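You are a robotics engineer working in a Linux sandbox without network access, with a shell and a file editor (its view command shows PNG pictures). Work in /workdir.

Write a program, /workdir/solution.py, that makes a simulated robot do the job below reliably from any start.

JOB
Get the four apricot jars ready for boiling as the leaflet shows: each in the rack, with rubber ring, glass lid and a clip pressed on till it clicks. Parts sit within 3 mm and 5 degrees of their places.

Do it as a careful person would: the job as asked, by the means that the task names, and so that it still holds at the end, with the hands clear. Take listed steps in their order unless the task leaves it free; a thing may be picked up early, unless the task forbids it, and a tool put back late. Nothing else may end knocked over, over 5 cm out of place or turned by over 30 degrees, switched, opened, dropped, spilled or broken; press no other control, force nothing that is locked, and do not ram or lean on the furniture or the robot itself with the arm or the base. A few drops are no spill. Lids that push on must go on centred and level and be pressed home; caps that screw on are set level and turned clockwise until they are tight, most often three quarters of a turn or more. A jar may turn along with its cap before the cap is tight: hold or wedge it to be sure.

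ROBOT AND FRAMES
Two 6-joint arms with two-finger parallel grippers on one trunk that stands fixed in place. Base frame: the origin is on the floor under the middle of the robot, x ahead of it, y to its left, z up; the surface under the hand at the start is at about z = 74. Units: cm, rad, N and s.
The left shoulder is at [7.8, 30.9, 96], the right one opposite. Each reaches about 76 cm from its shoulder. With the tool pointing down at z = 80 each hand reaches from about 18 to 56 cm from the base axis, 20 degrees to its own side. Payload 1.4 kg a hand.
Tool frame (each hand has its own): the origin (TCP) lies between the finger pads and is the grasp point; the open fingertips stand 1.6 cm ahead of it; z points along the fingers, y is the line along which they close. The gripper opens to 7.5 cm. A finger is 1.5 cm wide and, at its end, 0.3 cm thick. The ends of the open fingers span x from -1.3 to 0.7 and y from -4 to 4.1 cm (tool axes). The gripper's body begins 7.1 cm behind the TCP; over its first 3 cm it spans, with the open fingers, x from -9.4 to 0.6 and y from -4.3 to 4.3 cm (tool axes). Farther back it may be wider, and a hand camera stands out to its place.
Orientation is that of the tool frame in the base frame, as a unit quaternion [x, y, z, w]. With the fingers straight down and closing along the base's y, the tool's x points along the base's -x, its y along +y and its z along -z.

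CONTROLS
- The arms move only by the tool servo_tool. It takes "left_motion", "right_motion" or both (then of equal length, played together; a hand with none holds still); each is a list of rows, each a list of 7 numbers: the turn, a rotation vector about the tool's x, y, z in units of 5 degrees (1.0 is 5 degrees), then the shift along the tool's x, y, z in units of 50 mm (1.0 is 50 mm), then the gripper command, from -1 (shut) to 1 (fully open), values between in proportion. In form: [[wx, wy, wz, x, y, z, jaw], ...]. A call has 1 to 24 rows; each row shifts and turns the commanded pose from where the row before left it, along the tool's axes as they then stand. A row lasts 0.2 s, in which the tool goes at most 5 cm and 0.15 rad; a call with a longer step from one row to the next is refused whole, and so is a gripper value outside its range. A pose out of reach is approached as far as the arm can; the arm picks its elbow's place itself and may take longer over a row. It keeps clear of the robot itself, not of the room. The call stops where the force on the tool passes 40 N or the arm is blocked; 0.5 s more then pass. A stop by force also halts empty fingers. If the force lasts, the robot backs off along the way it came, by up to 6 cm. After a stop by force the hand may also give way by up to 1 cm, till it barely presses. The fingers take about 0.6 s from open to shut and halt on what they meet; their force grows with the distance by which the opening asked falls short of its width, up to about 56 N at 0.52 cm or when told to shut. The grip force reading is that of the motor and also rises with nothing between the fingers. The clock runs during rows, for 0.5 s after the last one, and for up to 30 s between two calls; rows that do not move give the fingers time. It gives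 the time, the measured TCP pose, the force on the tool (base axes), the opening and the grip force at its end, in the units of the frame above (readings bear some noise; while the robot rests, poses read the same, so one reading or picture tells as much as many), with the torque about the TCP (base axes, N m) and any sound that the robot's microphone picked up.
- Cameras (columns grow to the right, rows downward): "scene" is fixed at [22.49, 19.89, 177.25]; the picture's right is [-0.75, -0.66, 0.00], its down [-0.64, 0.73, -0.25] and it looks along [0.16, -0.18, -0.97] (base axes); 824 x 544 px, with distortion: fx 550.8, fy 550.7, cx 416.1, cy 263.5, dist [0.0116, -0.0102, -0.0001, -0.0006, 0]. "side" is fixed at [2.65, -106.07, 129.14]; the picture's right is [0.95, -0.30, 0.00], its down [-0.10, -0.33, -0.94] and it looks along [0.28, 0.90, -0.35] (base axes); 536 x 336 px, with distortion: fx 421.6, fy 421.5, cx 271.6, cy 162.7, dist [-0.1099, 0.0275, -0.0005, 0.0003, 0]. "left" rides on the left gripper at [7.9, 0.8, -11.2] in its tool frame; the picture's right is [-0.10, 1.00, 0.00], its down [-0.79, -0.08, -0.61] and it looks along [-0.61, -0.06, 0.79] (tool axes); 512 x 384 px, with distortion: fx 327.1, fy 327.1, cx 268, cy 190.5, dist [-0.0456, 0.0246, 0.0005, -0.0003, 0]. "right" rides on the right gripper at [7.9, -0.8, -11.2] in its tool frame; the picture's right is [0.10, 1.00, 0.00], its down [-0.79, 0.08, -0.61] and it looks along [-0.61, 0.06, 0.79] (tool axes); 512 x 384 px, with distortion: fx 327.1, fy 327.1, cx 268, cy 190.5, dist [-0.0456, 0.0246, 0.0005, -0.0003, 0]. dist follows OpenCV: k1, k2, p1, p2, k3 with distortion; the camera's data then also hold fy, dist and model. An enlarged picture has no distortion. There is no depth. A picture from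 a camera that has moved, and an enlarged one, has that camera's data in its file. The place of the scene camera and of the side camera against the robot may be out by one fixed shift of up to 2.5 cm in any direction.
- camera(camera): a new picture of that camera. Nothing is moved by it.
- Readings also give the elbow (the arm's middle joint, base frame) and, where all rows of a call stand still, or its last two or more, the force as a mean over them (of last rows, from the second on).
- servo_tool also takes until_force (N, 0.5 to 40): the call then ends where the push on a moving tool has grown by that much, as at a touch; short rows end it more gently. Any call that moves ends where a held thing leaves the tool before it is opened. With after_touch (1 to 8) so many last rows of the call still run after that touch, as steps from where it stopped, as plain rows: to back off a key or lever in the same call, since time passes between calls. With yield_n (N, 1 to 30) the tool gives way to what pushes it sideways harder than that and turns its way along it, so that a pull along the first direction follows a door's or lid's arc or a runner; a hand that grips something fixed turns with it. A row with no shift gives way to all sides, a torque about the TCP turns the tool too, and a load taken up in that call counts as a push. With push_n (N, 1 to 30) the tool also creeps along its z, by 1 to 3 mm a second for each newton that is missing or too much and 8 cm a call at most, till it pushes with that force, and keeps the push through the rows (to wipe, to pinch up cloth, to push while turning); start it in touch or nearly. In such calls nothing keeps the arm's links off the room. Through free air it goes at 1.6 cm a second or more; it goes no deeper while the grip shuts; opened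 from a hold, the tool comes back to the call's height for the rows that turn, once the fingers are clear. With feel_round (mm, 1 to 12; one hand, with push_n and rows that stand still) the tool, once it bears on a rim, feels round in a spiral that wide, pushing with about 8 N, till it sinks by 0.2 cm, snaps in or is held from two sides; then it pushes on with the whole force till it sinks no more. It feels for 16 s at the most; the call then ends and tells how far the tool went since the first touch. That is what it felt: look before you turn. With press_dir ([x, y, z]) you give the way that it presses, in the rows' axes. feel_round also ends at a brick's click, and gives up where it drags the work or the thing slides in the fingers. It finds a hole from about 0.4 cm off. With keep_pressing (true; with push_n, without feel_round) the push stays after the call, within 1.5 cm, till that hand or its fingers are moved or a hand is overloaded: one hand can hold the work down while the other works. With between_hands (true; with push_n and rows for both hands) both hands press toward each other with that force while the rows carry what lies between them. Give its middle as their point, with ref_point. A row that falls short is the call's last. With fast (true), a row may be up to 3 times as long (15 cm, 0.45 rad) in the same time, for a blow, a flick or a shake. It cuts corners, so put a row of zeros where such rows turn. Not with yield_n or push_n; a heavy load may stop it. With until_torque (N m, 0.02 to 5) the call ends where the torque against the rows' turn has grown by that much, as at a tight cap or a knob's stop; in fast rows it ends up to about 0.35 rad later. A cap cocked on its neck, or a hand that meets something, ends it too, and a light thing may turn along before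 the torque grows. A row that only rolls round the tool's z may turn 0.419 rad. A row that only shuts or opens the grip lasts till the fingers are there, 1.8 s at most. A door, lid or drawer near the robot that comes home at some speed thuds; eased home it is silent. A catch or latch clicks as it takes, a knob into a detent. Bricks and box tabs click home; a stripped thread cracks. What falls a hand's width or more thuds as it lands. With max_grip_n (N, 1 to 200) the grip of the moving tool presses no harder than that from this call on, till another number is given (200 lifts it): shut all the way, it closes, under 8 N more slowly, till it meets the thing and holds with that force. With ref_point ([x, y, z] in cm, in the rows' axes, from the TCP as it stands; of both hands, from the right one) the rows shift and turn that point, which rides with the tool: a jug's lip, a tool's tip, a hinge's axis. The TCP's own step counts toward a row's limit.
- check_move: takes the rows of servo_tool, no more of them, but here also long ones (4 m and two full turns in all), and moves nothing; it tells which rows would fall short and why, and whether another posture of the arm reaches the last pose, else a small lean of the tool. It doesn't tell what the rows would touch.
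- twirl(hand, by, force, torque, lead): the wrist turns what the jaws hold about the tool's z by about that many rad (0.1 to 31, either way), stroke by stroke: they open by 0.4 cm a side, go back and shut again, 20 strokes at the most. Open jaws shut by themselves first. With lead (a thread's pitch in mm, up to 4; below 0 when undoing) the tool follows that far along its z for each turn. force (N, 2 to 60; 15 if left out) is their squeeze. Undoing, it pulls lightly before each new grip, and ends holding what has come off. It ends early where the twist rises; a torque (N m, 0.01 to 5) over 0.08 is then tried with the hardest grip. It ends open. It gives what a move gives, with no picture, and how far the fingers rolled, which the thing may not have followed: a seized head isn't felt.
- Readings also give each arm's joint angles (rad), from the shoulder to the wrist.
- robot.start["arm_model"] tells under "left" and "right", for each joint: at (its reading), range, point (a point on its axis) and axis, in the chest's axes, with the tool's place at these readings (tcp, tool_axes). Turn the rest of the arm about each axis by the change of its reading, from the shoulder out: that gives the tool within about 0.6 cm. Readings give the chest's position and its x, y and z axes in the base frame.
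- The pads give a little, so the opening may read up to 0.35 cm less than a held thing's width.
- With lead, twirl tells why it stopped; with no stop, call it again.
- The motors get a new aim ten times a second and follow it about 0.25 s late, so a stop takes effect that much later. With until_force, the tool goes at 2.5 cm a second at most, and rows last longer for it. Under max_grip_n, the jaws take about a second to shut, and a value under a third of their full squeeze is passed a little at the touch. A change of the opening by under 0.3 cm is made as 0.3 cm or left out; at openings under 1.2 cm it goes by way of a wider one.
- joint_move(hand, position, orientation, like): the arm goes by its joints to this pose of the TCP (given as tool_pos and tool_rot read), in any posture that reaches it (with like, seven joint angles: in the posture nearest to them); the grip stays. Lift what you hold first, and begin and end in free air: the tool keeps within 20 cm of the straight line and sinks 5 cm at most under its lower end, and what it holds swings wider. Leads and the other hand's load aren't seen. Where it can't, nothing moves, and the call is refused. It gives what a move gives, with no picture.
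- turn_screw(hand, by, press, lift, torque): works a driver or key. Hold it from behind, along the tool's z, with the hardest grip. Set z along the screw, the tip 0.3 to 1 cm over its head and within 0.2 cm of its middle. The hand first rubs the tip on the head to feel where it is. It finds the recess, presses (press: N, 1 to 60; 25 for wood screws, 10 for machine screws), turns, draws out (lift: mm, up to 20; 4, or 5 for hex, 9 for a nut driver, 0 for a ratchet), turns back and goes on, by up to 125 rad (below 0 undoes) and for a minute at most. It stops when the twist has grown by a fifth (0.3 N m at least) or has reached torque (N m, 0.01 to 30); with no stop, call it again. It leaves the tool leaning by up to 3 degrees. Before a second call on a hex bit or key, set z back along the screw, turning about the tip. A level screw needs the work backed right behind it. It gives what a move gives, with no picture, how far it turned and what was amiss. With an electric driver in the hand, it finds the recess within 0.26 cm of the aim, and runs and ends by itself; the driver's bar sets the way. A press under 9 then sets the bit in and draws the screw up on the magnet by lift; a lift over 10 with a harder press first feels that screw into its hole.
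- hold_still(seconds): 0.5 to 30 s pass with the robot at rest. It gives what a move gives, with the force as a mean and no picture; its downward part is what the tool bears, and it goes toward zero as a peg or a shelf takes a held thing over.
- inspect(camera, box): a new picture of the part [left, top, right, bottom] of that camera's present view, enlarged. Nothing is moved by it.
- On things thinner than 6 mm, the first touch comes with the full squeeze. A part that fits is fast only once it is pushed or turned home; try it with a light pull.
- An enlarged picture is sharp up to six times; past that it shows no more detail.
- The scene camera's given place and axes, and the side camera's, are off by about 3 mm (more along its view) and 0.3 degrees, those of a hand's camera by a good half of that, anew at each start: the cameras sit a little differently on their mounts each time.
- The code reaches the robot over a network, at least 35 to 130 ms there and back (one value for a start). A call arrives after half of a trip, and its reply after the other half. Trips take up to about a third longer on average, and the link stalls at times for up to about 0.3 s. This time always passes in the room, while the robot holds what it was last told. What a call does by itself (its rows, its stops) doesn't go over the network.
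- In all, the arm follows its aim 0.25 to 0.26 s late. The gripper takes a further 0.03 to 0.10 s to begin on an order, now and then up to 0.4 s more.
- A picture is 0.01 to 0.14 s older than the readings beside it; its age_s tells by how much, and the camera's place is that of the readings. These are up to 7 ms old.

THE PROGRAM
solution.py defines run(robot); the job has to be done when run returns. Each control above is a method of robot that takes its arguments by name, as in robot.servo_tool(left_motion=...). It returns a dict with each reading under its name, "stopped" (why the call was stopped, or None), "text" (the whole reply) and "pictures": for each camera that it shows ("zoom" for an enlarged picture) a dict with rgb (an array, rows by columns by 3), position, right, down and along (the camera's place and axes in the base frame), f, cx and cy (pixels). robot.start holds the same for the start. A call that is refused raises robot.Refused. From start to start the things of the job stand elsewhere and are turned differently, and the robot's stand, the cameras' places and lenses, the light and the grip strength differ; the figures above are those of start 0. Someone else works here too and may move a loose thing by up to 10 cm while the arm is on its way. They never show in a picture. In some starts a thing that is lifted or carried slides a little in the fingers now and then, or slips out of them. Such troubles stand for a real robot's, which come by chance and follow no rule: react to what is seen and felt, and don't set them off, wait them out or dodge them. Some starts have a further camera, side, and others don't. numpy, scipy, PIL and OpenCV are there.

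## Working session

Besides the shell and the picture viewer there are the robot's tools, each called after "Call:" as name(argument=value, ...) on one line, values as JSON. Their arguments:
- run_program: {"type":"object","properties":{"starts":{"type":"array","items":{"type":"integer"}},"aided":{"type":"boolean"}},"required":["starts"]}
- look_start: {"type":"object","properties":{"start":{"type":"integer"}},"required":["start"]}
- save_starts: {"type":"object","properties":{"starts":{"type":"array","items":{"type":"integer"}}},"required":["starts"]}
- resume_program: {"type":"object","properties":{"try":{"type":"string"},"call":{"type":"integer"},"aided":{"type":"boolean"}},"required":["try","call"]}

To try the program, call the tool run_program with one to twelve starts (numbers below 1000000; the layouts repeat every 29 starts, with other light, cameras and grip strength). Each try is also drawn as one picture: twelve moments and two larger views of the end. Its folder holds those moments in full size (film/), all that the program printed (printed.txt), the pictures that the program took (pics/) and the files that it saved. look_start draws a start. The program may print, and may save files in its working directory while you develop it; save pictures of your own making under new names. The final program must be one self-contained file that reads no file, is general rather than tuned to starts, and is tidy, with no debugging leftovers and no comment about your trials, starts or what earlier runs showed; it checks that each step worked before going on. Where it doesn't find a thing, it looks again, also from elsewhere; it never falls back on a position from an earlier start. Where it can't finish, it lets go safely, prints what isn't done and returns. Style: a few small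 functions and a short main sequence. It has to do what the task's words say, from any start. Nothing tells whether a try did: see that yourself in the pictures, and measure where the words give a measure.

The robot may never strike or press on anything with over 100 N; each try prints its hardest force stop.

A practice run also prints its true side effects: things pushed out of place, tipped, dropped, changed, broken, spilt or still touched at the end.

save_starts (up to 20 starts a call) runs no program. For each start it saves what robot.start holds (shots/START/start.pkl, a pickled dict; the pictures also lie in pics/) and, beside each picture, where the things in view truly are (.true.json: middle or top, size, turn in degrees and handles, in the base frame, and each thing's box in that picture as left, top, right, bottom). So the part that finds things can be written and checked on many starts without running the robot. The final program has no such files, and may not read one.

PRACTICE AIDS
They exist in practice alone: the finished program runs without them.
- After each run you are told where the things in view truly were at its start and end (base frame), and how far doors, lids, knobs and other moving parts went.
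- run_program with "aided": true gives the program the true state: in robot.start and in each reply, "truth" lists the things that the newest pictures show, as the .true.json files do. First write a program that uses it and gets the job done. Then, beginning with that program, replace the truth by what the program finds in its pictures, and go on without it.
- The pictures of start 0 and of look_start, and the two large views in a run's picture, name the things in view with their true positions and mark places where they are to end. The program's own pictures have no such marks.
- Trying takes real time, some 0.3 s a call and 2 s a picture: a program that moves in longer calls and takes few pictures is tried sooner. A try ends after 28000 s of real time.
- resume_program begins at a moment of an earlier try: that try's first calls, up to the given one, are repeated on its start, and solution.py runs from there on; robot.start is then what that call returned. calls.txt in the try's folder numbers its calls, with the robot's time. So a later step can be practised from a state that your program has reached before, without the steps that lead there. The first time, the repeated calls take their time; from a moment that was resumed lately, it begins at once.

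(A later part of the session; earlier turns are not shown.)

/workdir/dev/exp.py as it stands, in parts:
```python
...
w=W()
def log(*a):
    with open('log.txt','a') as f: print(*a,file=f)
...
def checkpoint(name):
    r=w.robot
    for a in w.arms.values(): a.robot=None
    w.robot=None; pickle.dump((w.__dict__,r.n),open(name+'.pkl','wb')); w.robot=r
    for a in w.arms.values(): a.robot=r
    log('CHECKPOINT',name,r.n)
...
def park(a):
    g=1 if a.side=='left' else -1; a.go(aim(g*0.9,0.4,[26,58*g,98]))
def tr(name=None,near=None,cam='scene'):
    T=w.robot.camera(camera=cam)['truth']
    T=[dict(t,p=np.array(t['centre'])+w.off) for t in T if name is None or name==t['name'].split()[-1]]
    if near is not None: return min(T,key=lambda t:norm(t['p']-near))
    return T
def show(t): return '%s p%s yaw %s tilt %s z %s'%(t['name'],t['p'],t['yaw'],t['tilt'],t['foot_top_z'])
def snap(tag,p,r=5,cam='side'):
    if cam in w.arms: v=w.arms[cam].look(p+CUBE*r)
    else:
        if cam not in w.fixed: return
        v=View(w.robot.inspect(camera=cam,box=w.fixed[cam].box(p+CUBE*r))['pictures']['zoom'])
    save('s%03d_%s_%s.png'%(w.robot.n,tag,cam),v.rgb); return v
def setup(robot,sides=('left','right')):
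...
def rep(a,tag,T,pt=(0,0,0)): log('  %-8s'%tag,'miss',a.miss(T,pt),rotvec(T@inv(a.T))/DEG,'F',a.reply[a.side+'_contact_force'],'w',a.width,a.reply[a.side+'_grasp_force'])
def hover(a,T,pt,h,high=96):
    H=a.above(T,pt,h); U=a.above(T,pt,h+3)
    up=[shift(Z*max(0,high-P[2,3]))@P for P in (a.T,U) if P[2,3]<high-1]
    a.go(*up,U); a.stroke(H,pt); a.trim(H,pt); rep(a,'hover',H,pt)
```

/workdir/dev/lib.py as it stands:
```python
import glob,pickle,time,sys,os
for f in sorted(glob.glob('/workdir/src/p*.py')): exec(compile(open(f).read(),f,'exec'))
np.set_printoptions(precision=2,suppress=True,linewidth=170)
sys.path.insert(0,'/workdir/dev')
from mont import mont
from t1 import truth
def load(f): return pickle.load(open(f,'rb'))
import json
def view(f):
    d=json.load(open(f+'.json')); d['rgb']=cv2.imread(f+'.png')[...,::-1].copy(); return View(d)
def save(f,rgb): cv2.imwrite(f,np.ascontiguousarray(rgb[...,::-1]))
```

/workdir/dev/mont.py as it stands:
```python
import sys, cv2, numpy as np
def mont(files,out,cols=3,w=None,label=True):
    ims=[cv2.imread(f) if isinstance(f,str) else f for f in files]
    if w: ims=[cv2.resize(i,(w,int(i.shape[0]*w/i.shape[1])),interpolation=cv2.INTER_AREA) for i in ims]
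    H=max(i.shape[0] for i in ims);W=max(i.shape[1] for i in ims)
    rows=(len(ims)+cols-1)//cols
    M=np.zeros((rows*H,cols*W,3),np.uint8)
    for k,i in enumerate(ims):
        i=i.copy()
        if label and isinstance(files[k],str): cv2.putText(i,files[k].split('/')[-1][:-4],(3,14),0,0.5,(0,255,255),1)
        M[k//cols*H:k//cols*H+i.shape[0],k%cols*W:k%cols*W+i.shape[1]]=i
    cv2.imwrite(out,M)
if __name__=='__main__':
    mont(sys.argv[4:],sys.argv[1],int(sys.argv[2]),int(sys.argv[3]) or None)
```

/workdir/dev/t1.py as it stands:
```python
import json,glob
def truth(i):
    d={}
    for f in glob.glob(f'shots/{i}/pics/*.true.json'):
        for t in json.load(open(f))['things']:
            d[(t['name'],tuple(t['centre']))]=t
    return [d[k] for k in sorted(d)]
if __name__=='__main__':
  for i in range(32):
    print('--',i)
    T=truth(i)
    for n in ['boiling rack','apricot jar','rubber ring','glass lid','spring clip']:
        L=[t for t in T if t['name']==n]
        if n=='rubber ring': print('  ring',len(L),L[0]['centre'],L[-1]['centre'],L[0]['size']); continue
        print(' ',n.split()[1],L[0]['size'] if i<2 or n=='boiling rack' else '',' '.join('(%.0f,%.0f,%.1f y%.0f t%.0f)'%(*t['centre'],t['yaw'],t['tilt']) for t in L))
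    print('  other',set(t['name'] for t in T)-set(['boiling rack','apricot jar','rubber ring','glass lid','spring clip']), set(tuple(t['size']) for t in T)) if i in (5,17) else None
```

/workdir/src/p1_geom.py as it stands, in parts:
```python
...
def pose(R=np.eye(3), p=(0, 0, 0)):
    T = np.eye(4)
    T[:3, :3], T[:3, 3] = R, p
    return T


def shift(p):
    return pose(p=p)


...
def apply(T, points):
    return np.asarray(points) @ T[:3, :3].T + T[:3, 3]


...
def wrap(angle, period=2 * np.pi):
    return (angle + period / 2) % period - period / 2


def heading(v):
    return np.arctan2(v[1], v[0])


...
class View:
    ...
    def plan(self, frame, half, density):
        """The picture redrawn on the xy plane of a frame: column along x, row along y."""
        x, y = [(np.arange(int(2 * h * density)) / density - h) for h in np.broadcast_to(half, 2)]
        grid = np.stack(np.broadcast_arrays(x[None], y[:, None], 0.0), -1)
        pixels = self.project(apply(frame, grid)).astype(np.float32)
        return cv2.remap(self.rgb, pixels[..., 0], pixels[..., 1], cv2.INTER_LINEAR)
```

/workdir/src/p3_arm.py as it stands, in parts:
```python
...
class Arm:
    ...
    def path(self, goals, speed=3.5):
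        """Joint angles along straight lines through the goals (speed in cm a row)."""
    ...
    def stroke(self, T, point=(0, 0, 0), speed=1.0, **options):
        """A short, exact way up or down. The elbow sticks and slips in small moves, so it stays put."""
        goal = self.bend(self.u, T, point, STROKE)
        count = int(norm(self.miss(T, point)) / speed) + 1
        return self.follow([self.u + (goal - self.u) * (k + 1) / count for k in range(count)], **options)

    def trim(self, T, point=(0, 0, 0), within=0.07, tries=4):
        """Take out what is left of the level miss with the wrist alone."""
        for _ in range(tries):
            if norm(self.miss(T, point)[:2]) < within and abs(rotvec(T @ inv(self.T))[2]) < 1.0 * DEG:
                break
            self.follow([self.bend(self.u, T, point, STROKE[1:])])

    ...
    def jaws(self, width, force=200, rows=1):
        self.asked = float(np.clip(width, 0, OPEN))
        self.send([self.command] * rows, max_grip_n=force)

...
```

Call:
resume_program(try="016_start5", call=20, aided=true)

```text
start 5: the program ran to its end; ended at 191 s after 159 calls; force stops 0; side effects: none; picture: runs/019_start5/film.png
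truly, at the start (base frame, cm): boiling rack middle [45.6, 9.0, 76.4], turned -14.0 degrees; apricot jar middle [33.8, 28.7, 79.0], turned -90.0 degrees; rubber ring middle [33.8, 38.5, 75.9], turned -90.0 degrees; glass lid middle [30.2, -12.9, 75.4], turned -131.0 degrees; apricot jar middle [41.6, 28.7, 79.0], turned -90.0 degrees; rubber ring middle [41.6, 38.5, 75.9], turned -90.0 degrees; glass lid middle [41.6, -10.5, 75.4], turned -90.0 degrees; apricot jar middle [49.4, 28.7, 79.0], turned -90.0 degrees; rubber ring middle [49.4, 38.5, 75.9], turned -90.0 degrees; glass lid middle [49.4, -10.5, 75.4], turned -90.0 degrees; apricot jar middle [58.3, 30.9, 79.0], turned 99.0 degrees; rubber ring middle [57.2, 38.5, 75.9], turned -90.0 degrees; glass lid middle [68.3, -18.2, 74.6], turned -49.0 degrees; spring clip middle [32.1, -22.8, 75.6], turned 1.0 degrees; spring clip middle [40.0, -23.8, 75.6], turned -173.0 degrees; spring clip middle [35.8, -31.2, 74.8], turned 88.0 degrees
truly, at the end (base frame, cm): boiling rack middle [45.6, 9.0, 76.4], turned -14.0 degrees; apricot jar middle [33.9, 28.9, 79.0], turned -90.0 degrees; rubber ring middle [33.9, 39.8, 76.1], turned -87.0 degrees; glass lid middle [30.2, -12.9, 75.4], turned -131.0 degrees; apricot jar middle [41.7, 28.9, 79.0], turned -90.0 degrees; rubber ring middle [41.6, 39.8, 76.0], turned -102.0 degrees; glass lid middle [41.6, -10.5, 75.4], turned -90.0 degrees; apricot jar middle [49.4, 28.9, 79.0], turned -90.0 degrees; rubber ring middle [49.4, 28.9, 82.4], turned -86.0 degrees; glass lid middle [49.4, -10.5, 75.4], turned -90.0 degrees; apricot jar middle [58.4, 31.0, 79.0], turned 99.0 degrees; rubber ring middle [57.9, 39.3, 76.0], turned -78.0 degrees; glass lid middle [68.3, -18.2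, 74.6], turned -49.0 degrees; spring clip middle [32.1, -22.8, 75.6], turned 1.0 degrees; spring clip middle [40.0, -23.8, 75.6], turned -173.0 degrees; spring clip middle [35.8, -31.2, 74.8], turned 88.0 degrees
```

```bash
cd /workdir; d=$(ls -dt runs/* | head -1); echo $d; cut -c1-200 $d/log.txt; python dev/mont.py tmp/m.png 5 330 $d/s*.png; tail -1 $d/calls.txt
```

```text
runs/019_start5
  hover    miss [-0.    0.01 -0.09] [0.17 0.57 0.06] F [1.3, -0.5, -0.6] w 7.5 0.1
0 across [ 0.  -0.1  0.1] 0 in hand [ 0.01 -0.22  0.82] 5.74 14.2 [1.3, 0.3, -0.5]
0 shifted [-0.1  0.2  0.1] 1 in hand [ 0.09 -0.2   0.81] 5.74 14.4 [-0.2, -1.0, 2.9]
  in gap   miss [-0.16 -0.05 -0.06] [-11.35  -0.68   0.25] F [-1.2, -0.2, 2.1] w 1.08 0.2
  wall     miss [-0.16 -0.04 -0.05] [-11.35  -0.68   0.25] F [-0.5, 0.4, 0.8] w 0.0 16.8
0 up [0.1 1.1 0.2] 23 in hand [ 0.66 -2.83  4.08] 0.0 16.5 [2.1, 1.9, -1.0]
  hover    miss [-0.06  0.04  0.03] [0.69 0.62 0.03] F [-2.0, -0.4, 0.7] w 7.5 0.0
1 across [0.  0.  0.1] 0 in hand [ 0.09 -0.18  0.94] 5.74 15.2 [-1.2, 0.0, -0.4]
1 shifted [0.  0.1 0.1] 1 in hand [ 0.14 -0.27  0.97] 5.74 14.3 [-1.1, -0.4, 4.1]
  in gap   miss [ 0.14  0.01 -0.04] [-10.96  -1.23   0.64] F [-1.9, 0.2, 1.0] w 1.08 0.1
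  wall     miss [-0.12  0.08 -0.04] [-10.85  -0.78   0.65] F [-1.4, -0.6, 0.8] w 0.0 14.0
1 up [0.1 1.2 0.2] 23 in hand [ 0.87 -2.65  3.9 ] 0.0 14.5 [0.9, 0.5, -0.2]
  hover    miss [-0.01  0.   -0.13] [0.83 0.13 0.18] F [-0.6, 0.6, -0.2] w 7.47 0.1
2 across [0.  0.  0.1] 0 in hand [-0.09 -0.15  0.8 ] 5.74 12.3 [-0.7, 0.2, 0.0]
2 shifted [0.  0.2 0.1] 1 in hand [-0.06 -0.21  0.76] 5.74 12.6 [-2.6, -0.4, 3.5]
  in gap   miss [-0.08 -0.05 -0.17] [-11.16  -1.06   0.2 ] F [-1.9, 0.2, 2.2] w 1.08 0.0
  wall     miss [-0.11  0.07 -0.1 ] [-11.15  -1.06   0.2 ] F [-3.0, -0.9, 3.0] w 0.5 16.0
2 up [0.  0.4 3.1] 1 in hand [ 0.01 -2.73  0.88] 0.5 16.3 [0.9, 0.0, -1.2]
  hover    miss [-0.04  0.02  0.09] [-0.27 -0.05 -0.07] F [0.0, 1.1, -0.1] w 0.5 16.1
2 over [0.1 0.  2.4] 12 in hand [-0.09 -2.71  0.77] 0.5 16.1 [0.0, 1.1, -0.1]
2 on [0.2 0.  0.7] 11 in hand [ 0.02 -2.68  0.87] 0.5 15.1 [0.6, 0.2, 0.7]
2 open [ 0.   0.1 -0.8] 0 in hand [ 0.6  -2.76  2.23] 1.61 0.1 [-0.6, 0.4, 0.2]
2 free [ 0.   0.1 -0.8] 0 in hand [ 1.09 -2.83  5.22] 7.5 0.0 [2.0, 0.2, -0.8]
  hover    miss [-0.03  0.01 -0.33] [0.08 0.23 0.1 ] F [-2.1, -0.9, -0.3] w 7.5 0.1
3 across [-0.1  0.   0.1] 0 in hand [-0.09 -0.2   0.69] 5.7 14.7 [-2.8, -0.8, 0.0]
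3 shifted [0.1 0.4 0.1] 1 in hand [-0.13 -0.2   0.77] 5.7 14.8 [0.1, -1.4, -1.2]
  in gap   miss [-0.35 -0.07 -0.49] [-5.76  1.07  0.01] F [0.1, 0.3, 0.4] w 1.08 0.0
  wall     miss [-0.33  0.08 -0.38] [-5.43  1.08  0.08] F [-1.2, -1.2, 1.4] w 0.0 10.7
3 up [0.7 0.8 0.1] 21 in hand [ 0.7  -2.89  4.23] 0.0 10.7 [1.5, 0.4, -1.6]
179 190.8 s servo_tool
```

View /workdir/tmp/m.png

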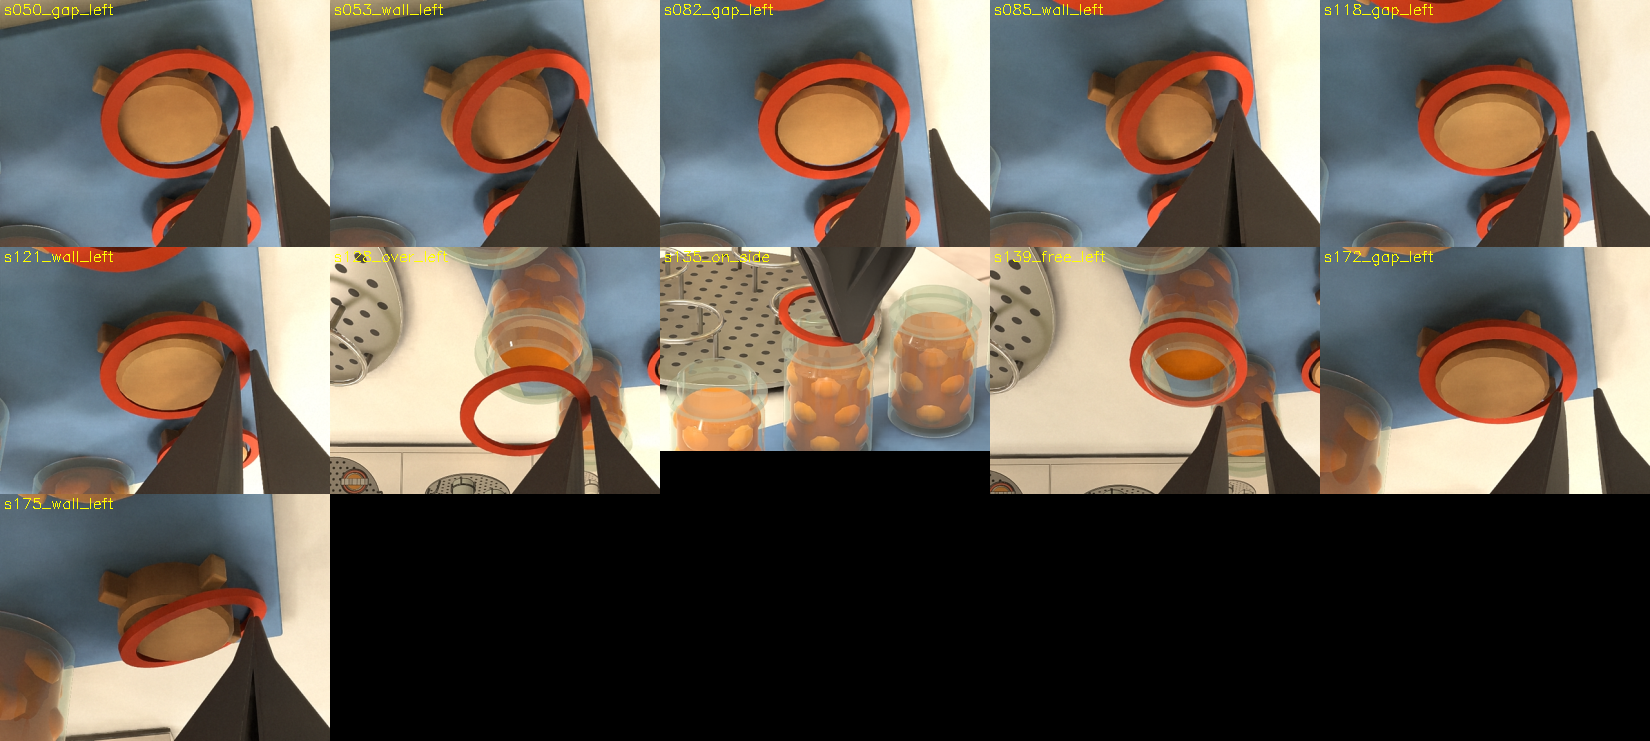

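```bash
cd /workdir; python - <<'E'
import sys; sys.path.insert(0,'dev')
from lib import *
v=view(sorted(glob.glob('runs/016_start5/pics/*scene.png'))[1][:-4])
im=v.plan(shift([45,-20,74.8]),[25,18],20)
save('tmp/m.png',im[::-1])
E
head -3 runs/016_start5/log.txt
```

```text
rack [45.83 10.72 74.9 ] -13.261202560012292 -14.0 [0.23 1.72 0.  ]
left 0 92 [ 0.46  1.88 -0.24] [ 0.2  -0.48  1.41]
left 1 112 [-0.06  0.13 -0.09] [-0.12  0.14  0.19]
```

View /workdir/tmp/m.png

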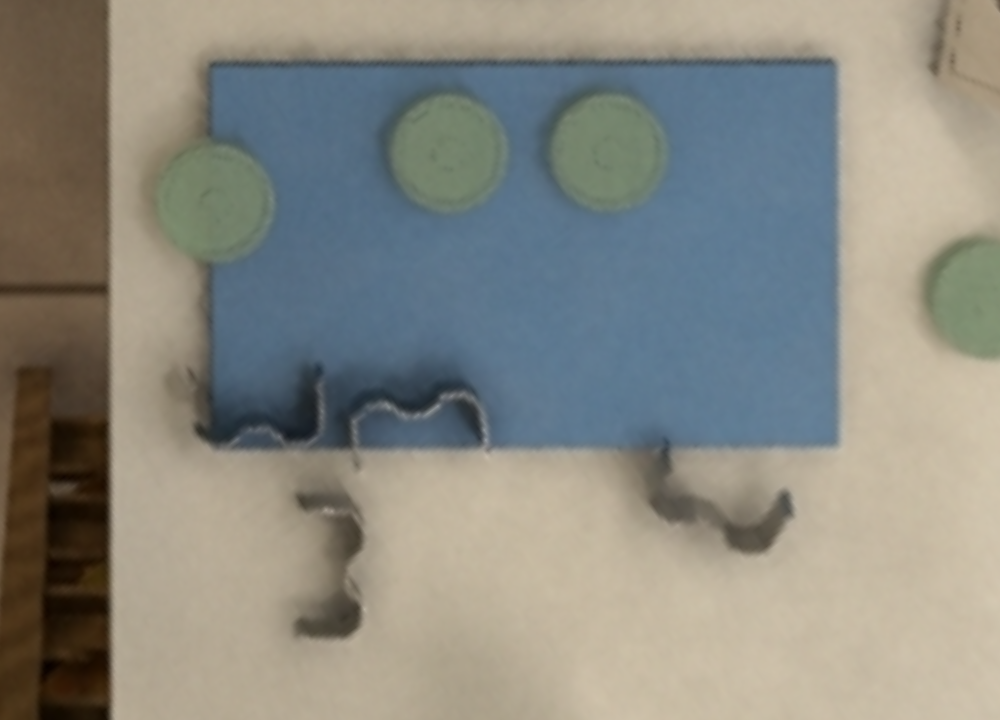

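```bash
cd /workdir; cat > solution.py <<'E'
import sys; sys.path.insert(0,'/workdir/dev')
from exp import *
S=lambda k: sorted(tr(k),key=lambda t:t['p'][0])
def held(a,kind,pt):
    t=tr(kind,apply(a.T,pt),a.side); h=apply(inv(a.T),t['p']); log('  held',kind,h,t['tilt'],t['yaw'],a.width); return h
def run(robot):
    setup(robot); a=w.arms['left']; b=w.arms['right']
    jars,rings,lids=S('jar'),S('ring'),S('lid')
    foot=jars[1]['p']-Z*4.2; hold=min(apply(w.rack,HOLDERS),key=lambda p:p[0]+p[1])
    T=aim(0,0.2,foot+Z*6.6); hover(a,T,(0,0,0),4); a.stroke(T); a.trim(T); a.jaws(0,20)
    G=inv(a.T)@pose(p=foot); a.go(shift(Z*12)@a.T); pt=G[:3,3]; T=pose(rot(Z*heading(hold-a.base)),hold)@inv(G); hover(a,T,pt,4)
    a.stroke(shift(-Z*0.2)@T,pt); a.jaws(7.5); a.stroke(shift(Z*4)@a.T); a.go(shift(Z*6)@a.T); t=tr('jar',hold+Z*4,'left'); log(show(t)); top=w.top=t['p']+Z*4.2
    lean=0.25; p=rings[1]['p']; pt=np.array([0.1,0,0.9]); T=aim(0,lean,p+Y*0.17)@shift(-pt)
    hover(a,T,pt,3,92); a.stroke(T,pt); a.trim(T,pt); a.jaws(5.5,rows=2); err=-held(a,'ring',pt)[1]
    T=aim(0,lean,p+Y*(err+0.4))@shift(-pt); a.trim(T,pt); a.jaws(6.3); c=tr('ring',p,'left')['p']+Y*err
    pt=np.array([0.1,0,1.2]); T=aim(0,lean,c+Y*(2.12+0.55))@shift(-pt)
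    a.stroke(shift(Z*3)@a.T,pt); a.jaws(1.1); hover(a,T,pt,1.8,0); a.stroke(T,pt,0.6); rep(a,'in gap',T,pt); a.jaws(0,15); a.stroke(shift(Z*3.5)@T,pt); pt=held(a,'ring',pt)
    T=aim(heading(top-a.base),lean,top+Z*0.4)@shift(-pt); hover(a,T,pt,2,92); pt=held(a,'ring',pt); T=aim(heading(top-a.base),lean,top+Z*0.4)@shift(-pt); a.stroke(T,pt); a.trim(T,pt)
    a.jaws(1.6,rows=2); a.stroke(shift(Z*3)@a.T); a.jaws(7.5); log(show(tr('ring',top,'left')),top); a.go(shift(Z*8)@a.T); park(a)
    p=lids[1]['p']; pt=np.array([0.1,0,1.2]); T=aim(heading(p-b.base),0.45,p)@shift(-pt); hover(b,T,pt,3,90); b.stroke(T,pt); b.trim(T,pt); b.jaws(0,15); b.stroke(shift(Z*3)@T,pt); pt=held(b,'lid',pt)
    T=aim(heading(top-b.base),0.45,top+Z*0.15)@shift(-pt); hover(b,T,pt,2.2,92); pt=held(b,'lid',pt); T=aim(heading(top-b.base),0.45,top+Z*0.15)@shift(-pt)
    b.stroke(T,pt,0.6); b.jaws(6.6); b.stroke(shift(Z*3)@b.T); b.jaws(7.5); log(show(tr('lid',top,'right')),top); b.go(shift(Z*6)@b.T); park(b); checkpoint('lidded')
    t=tr('clip',np.array([40,-22,75.6])); C=pose(rot(Z*t['yaw']*DEG)@rot(X*np.pi/2),t['p'])@shift(Z*0.85)
    pt=np.array([0.05,0,0.75]); yaw=wrap(t['yaw']*DEG,np.pi); T=aim(yaw,0.05,C[:3,3]+Z*0.8)@shift(-pt)
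    b.jaws(2.2); hover(b,T,pt,3,90); snap('cliphover',t['p'],4,'right'); b.stroke(T,pt); b.trim(T,pt); rep(b,'atclip',T,pt); b.jaws(0,15); snap('clipgrip',t['p'],4,'right'); w.K=inv(b.T)@C
    b.stroke(shift(Z*3)@T,pt); b.go(shift(Z*14)@T); held(b,'clip',pt); log(apply(w.K,-Z*0.85)); snap('clipup',b.T[:3,3],4,'right'); snap('clipup',b.T[:3,3],4); snap('hand',apply(b.T,-Z*9),13);snap('hand',apply(b.T,-Z*9),13,'scene'); checkpoint('pinched')
E
```

```text
(no output)
```

Call:
run_program(starts=[5], aided=true)

```text
start 5: the program ran to its end; ended at 199 s after 137 calls; force stops 0; side effects: boil clip1 is still touched; picture: runs/020_start5/film.png
truly, at the start (base frame, cm): boiling rack middle [45.6, 9.0, 76.4], turned -14.0 degrees; apricot jar middle [33.8, 28.7, 79.0], turned -90.0 degrees; rubber ring middle [33.8, 38.5, 75.9], turned -90.0 degrees; glass lid middle [30.2, -12.9, 75.4], turned -131.0 degrees; apricot jar middle [41.6, 28.7, 79.0], turned -90.0 degrees; rubber ring middle [41.6, 38.5, 75.9], turned -90.0 degrees; glass lid middle [41.6, -10.5, 75.4], turned -90.0 degrees; apricot jar middle [49.4, 28.7, 79.0], turned -90.0 degrees; rubber ring middle [49.4, 38.5, 75.9], turned -90.0 degrees; glass lid middle [49.4, -10.5, 75.4], turned -90.0 degrees; apricot jar middle [58.3, 30.9, 79.0], turned 99.0 degrees; rubber ring middle [57.2, 38.5, 75.9], turned -90.0 degrees; glass lid middle [68.3, -18.2, 74.6], turned -49.0 degrees; spring clip middle [32.1, -22.8, 75.6], turned 1.0 degrees; spring clip middle [40.0, -23.8, 75.6], turned -173.0 degrees; spring clip middle [35.8, -31.2, 74.8], turned 88.0 degrees
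truly, at the end (base frame, cm): boiling rack middle [45.6, 9.0, 76.4], turned -14.0 degrees; apricot jar middle [33.8, 28.8, 79.0], turned -90.0 degrees; rubber ring middle [33.8, 38.6, 75.9], turned -90.0 degrees; glass lid middle [30.2, -12.9, 75.4], turned -131.0 degrees; apricot jar middle [39.6, 5.3, 79.1], turned -124.0 degrees; rubber ring middle [39.6, 5.3, 82.5], turned -125.0 degrees; glass lid middle [39.6, 5.3, 83.3], turned -73.0 degrees; apricot jar middle [49.4, 28.8, 79.0], turned -90.0 degrees; rubber ring middle [49.4, 38.6, 75.9], turned -90.0 degrees; glass lid middle [49.4, -10.5, 75.4], turned -90.0 degrees; apricot jar middle [58.3, 30.9, 79.0], turned 99.0 degrees; rubber ring middle [57.2, 38.5, 75.9], turned -90.0 degrees; glass lid middle [68.3, -18.2, 74.6], turned -49.0 degrees; spring clip middle [32.1, -22.8, 75.6], turned 1.0 degrees; spring clip middle [40.6, -23.8, 89.6], turned -174.0 degrees; spring clip middle [35.8, -31.2, 74.8], turned 88.0 degrees
```

```bash
cd /workdir; d=$(ls -dt runs/* | head -1); echo $d; cut -c1-200 $d/log.txt | tail -n +14; python dev/mont.py tmp/m.png 3 540 $d/s*.png; tail -1 $d/calls.txt
```

```text
runs/020_start5
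  hover    miss [ 0.01  0.03 -0.12] [0.42 0.66 0.21] F [-0.6, 0.1, 0.1] w 7.5 0.0
  hover    miss [ 0.02 -0.01  0.13] [-0.57  0.45  0.08] F [0.9, 0.3, -2.1] w 5.74 19.6
apricot jar p[39.83  7.02 79.1 ] yaw -124.0 tilt 0 z [74.9, 83.3]
  hover    miss [-0.15 -0.06 -0.2 ] [-0.65  0.04  0.04] F [-0.2, -1.0, -0.6] w 7.5 0.2
  held ring [ 0.13 -0.16  0.95] 0 -90.0 5.74
  hover    miss [-0.09 -0.02  0.  ] [-0.18 -0.11  0.12] F [0.6, 0.5, -0.4] w 1.08 0.1
  in gap   miss [ 0.19 -0.12  0.03] [-0.44 -0.83 -0.09] F [-1.0, -0.2, 1.9] w 1.08 0.0
  held ring [-0.13 -2.82  1.19] 2 -91.0 0.53
  hover    miss [ 0.   -0.01 -0.15] [ 0.62 -0.54 -0.07] F [0.4, 0.2, -0.3] w 0.53 16.1
  held ring [ 0.14 -2.63  1.26] 2 -125.0 0.53
rubber ring p[39.83  7.02 82.5 ] yaw -125.0 tilt 0 z [82.4, 82.7] [39.83  7.02 83.3 ]
  hover    miss [-0.04  0.02 -0.02] [-0.13  0.15  0.19] F [-0.9, -0.6, 1.2] w 7.5 0.0
  held lid [0.35 0.01 1.23] 1 -90.0 5.7
  hover    miss [-0.07 -0.11 -0.05] [-0.37  0.58  0.06] F [-2.0, -0.3, 0.5] w 5.7 12.4
  held lid [ 0.43 -0.02  1.42] 1 -73.0 5.7
glass lid p[39.83  7.02 83.3 ] yaw -73.0 tilt 0 z [82.7, 83.9] [39.83  7.02 83.3 ]
CHECKPOINT lidded 116
  hover    miss [ 0.01 -0.03 -0.21] [-0.09 -0.61 -0.03] F [0.8, 0.0, -0.6] w 2.2 0.1
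  atclip   miss [ 0.03 -0.04 -0.26] [ 0.07 -0.82 -0.03] F [-0.8, -0.4, 0.4] w 2.2 0.1
  held clip [-0.13 -0.96  1.92] 90 -174.0 0.74
[-0.27 -0.86  1.87]
CHECKPOINT pinched 137
137 199.3 s inspect
```

View /workdir/tmp/m.png

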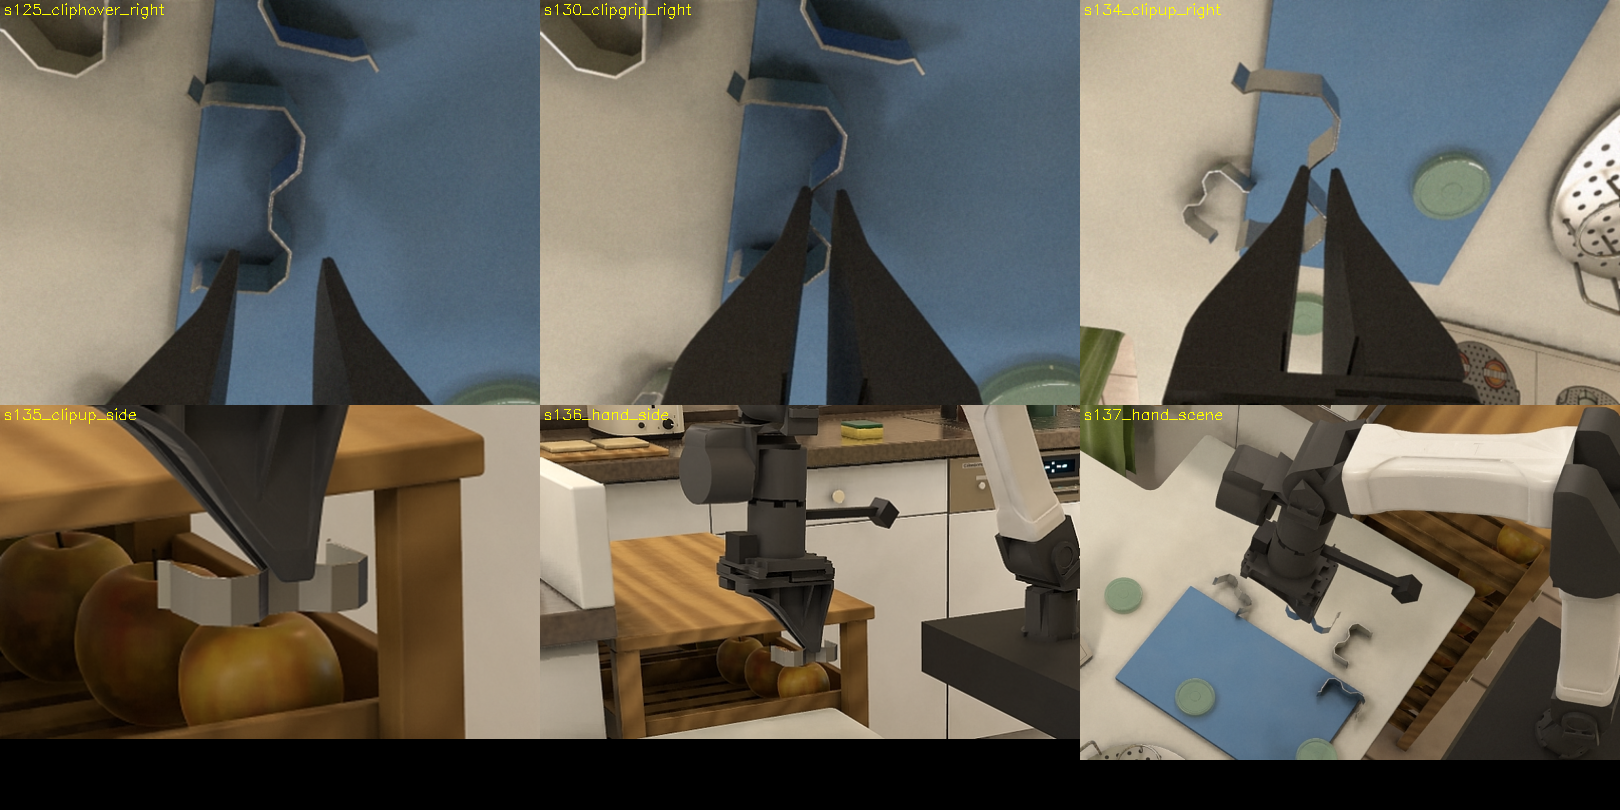

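```bash
cd /workdir; ls; ls src dev; wc -l src/* dev/*; cat src/p1_geom.py
```

```text
dev
pics
runs
shots
solution.py
src
start0
tmp
dev:
__pycache__
arm0.py
base.py
exp.py
f1.py
f2.py
k1.py
k2.py
kin.py
last.sh
lib.py
m1.py
m2.py
mont.py
r1.py
r2.py
r3.py
r4.py
r5.py
reach.py
t1.py

src:
p1_geom.py
p2_rack.py
p3_arm.py
    123 src/p1_geom.py
    108 src/p2_rack.py
    228 src/p3_arm.py
      0 dev/__pycache__
     21 dev/arm0.py
     50 dev/base.py
     65 dev/exp.py
     15 dev/f1.py
     17 dev/f2.py
     14 dev/k1.py
     15 dev/k2.py
     39 dev/kin.py
      1 dev/last.sh
     11 dev/lib.py
     11 dev/m1.py
     16 dev/m2.py
     14 dev/mont.py
     21 dev/r1.py
     55 dev/r2.py
     20 dev/r3.py
     25 dev/r4.py
     10 dev/r5.py
     15 dev/reach.py
     16 dev/t1.py
    910 total
import itertools

import cv2
import numpy as np
from numpy.linalg import inv, norm
from scipy.optimize import least_squares
from scipy.spatial import cKDTree
from scipy.spatial.transform import Rotation

X, Y, Z = np.eye(3)
DEG = np.pi / 180
TABLE = 74.0
MAT = TABLE + 0.8
PLATE = TABLE + 0.9


class Trouble(Exception):
    """A step did not work out; the caller looks again and retries."""


# ---------------------------------------------------------------- geometry

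def pose(R=np.eye(3), p=(0, 0, 0)):
    T = np.eye(4)
    T[:3, :3], T[:3, 3] = R, p
    return T


def shift(p):
    return pose(p=p)


def rot(vector):
    return cv2.Rodrigues(np.array(vector, float))[0]


def turn(vector):
    return pose(rot(vector))


def rotvec(T):
    return Rotation.from_matrix(T[:3, :3]).as_rotvec()


def apply(T, points):
    return np.asarray(points) @ T[:3, :3].T + T[:3, 3]


def unit(v):
    return v / (norm(v, axis=-1, keepdims=True) + 1e-12)


def wrap(angle, period=2 * np.pi):
    return (angle + period / 2) % period - period / 2


def heading(v):
    return np.arctan2(v[1], v[0])


def between(A, B, t):
    R = A[:3, :3] @ rot(t * rotvec(A[:3, :3].T @ B[:3, :3]))
    return pose(R, (1 - t) * A[:3, 3] + t * B[:3, 3])


def aim(yaw, lean, p=(0, 0, 0)):
    """Tool pose with the fingers down, leant forward (camera lower) towards the heading yaw."""
    return pose(rot(Z * yaw) @ rot(Y * (np.pi - lean)), p)


# ---------------------------------------------------------------- pictures

class View:
    """A picture together with the pose of its camera."""

    def __init__(self, picture, T=None):
        self.picture, self.rgb = picture, picture["rgb"]
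        self.f = picture["f"]
        self.K = np.array([[self.f, 0, picture["cx"]], [0, picture.get("fy", self.f), picture["cy"]], [0, 0, 1]])
        self.dist = np.array(picture.get("dist", np.zeros(5)), float)
        self.given = pose(np.array([picture[k] for k in ("right", "down", "along")]).T, picture["position"])
        self.T = self.given if T is None else T

    def project(self, points):
        c = (np.asarray(points) - self.T[:3, 3]) @ self.T[:3, :3]
        depth = np.maximum(c[..., 2], 0.5)
        u, v = c[..., 0] / depth, c[..., 1] / depth
        if self.dist.any():
            k1, k2, p1, p2 = self.dist[:4]
            r2 = np.minimum(u * u + v * v, 2.0)
            k = 1 + r2 * (k1 + k2 * r2)
            u, v = u * k + 2 * p1 * u * v + p2 * (r2 + 2 * u * u), v * k + p1 * (r2 + 2 * v * v) + 2 * p2 * u * v
        return np.stack([u * self.K[0, 0] + self.K[0, 2], v * self.K[1, 1] + self.K[1, 2]], -1)

    def rays(self, pixels):
        flat = cv2.undistortPoints(np.reshape(pixels, (-1, 1, 2)).astype(float), self.K, self.dist)[:, 0]
        return np.c_[flat, np.ones(len(flat))] @ self.T[:3, :3].T

    def at_height(self, pixels, z):
        d = self.rays(pixels)
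        return self.T[:3, 3] + d * ((z - self.T[2, 3]) / d[:, 2])[:, None]

    def inside(self, pixels, border=0):
        h, w = self.rgb.shape[:2]
        return ((pixels >= border) & (pixels <= np.array([w, h]) - 1 - border)).all(-1)

    def scale(self, point):
        """Pixels per cm at a point."""
        return self.f / max((point - self.T[:3, 3]) @ self.T[:3, 2], 1.0)

    def box(self, points):
        h, w = self.rgb.shape[:2]
        pixels = self.project(points)
        low = np.clip(pixels.min(0), 0, [w - 24, h - 24])
        high = np.clip(pixels.max(0), low + 24, [w, h])
        return [int(v) for v in (*low, *high)]

    def plan(self, frame, half, density):
        """The picture redrawn on the xy plane of a frame: column along x, row along y."""
        x, y = [(np.arange(int(2 * h * density)) / density - h) for h in np.broadcast_to(half, 2)]
        grid = np.stack(np.broadcast_arrays(x[None], y[:, None], 0.0), -1)
        pixels = self.project(apply(frame, grid)).astype(np.float32)
        return cv2.remap(self.rgb, pixels[..., 0], pixels[..., 1], cv2.INTER_LINEAR)wc: dev/__pycache__: Is a directory
```

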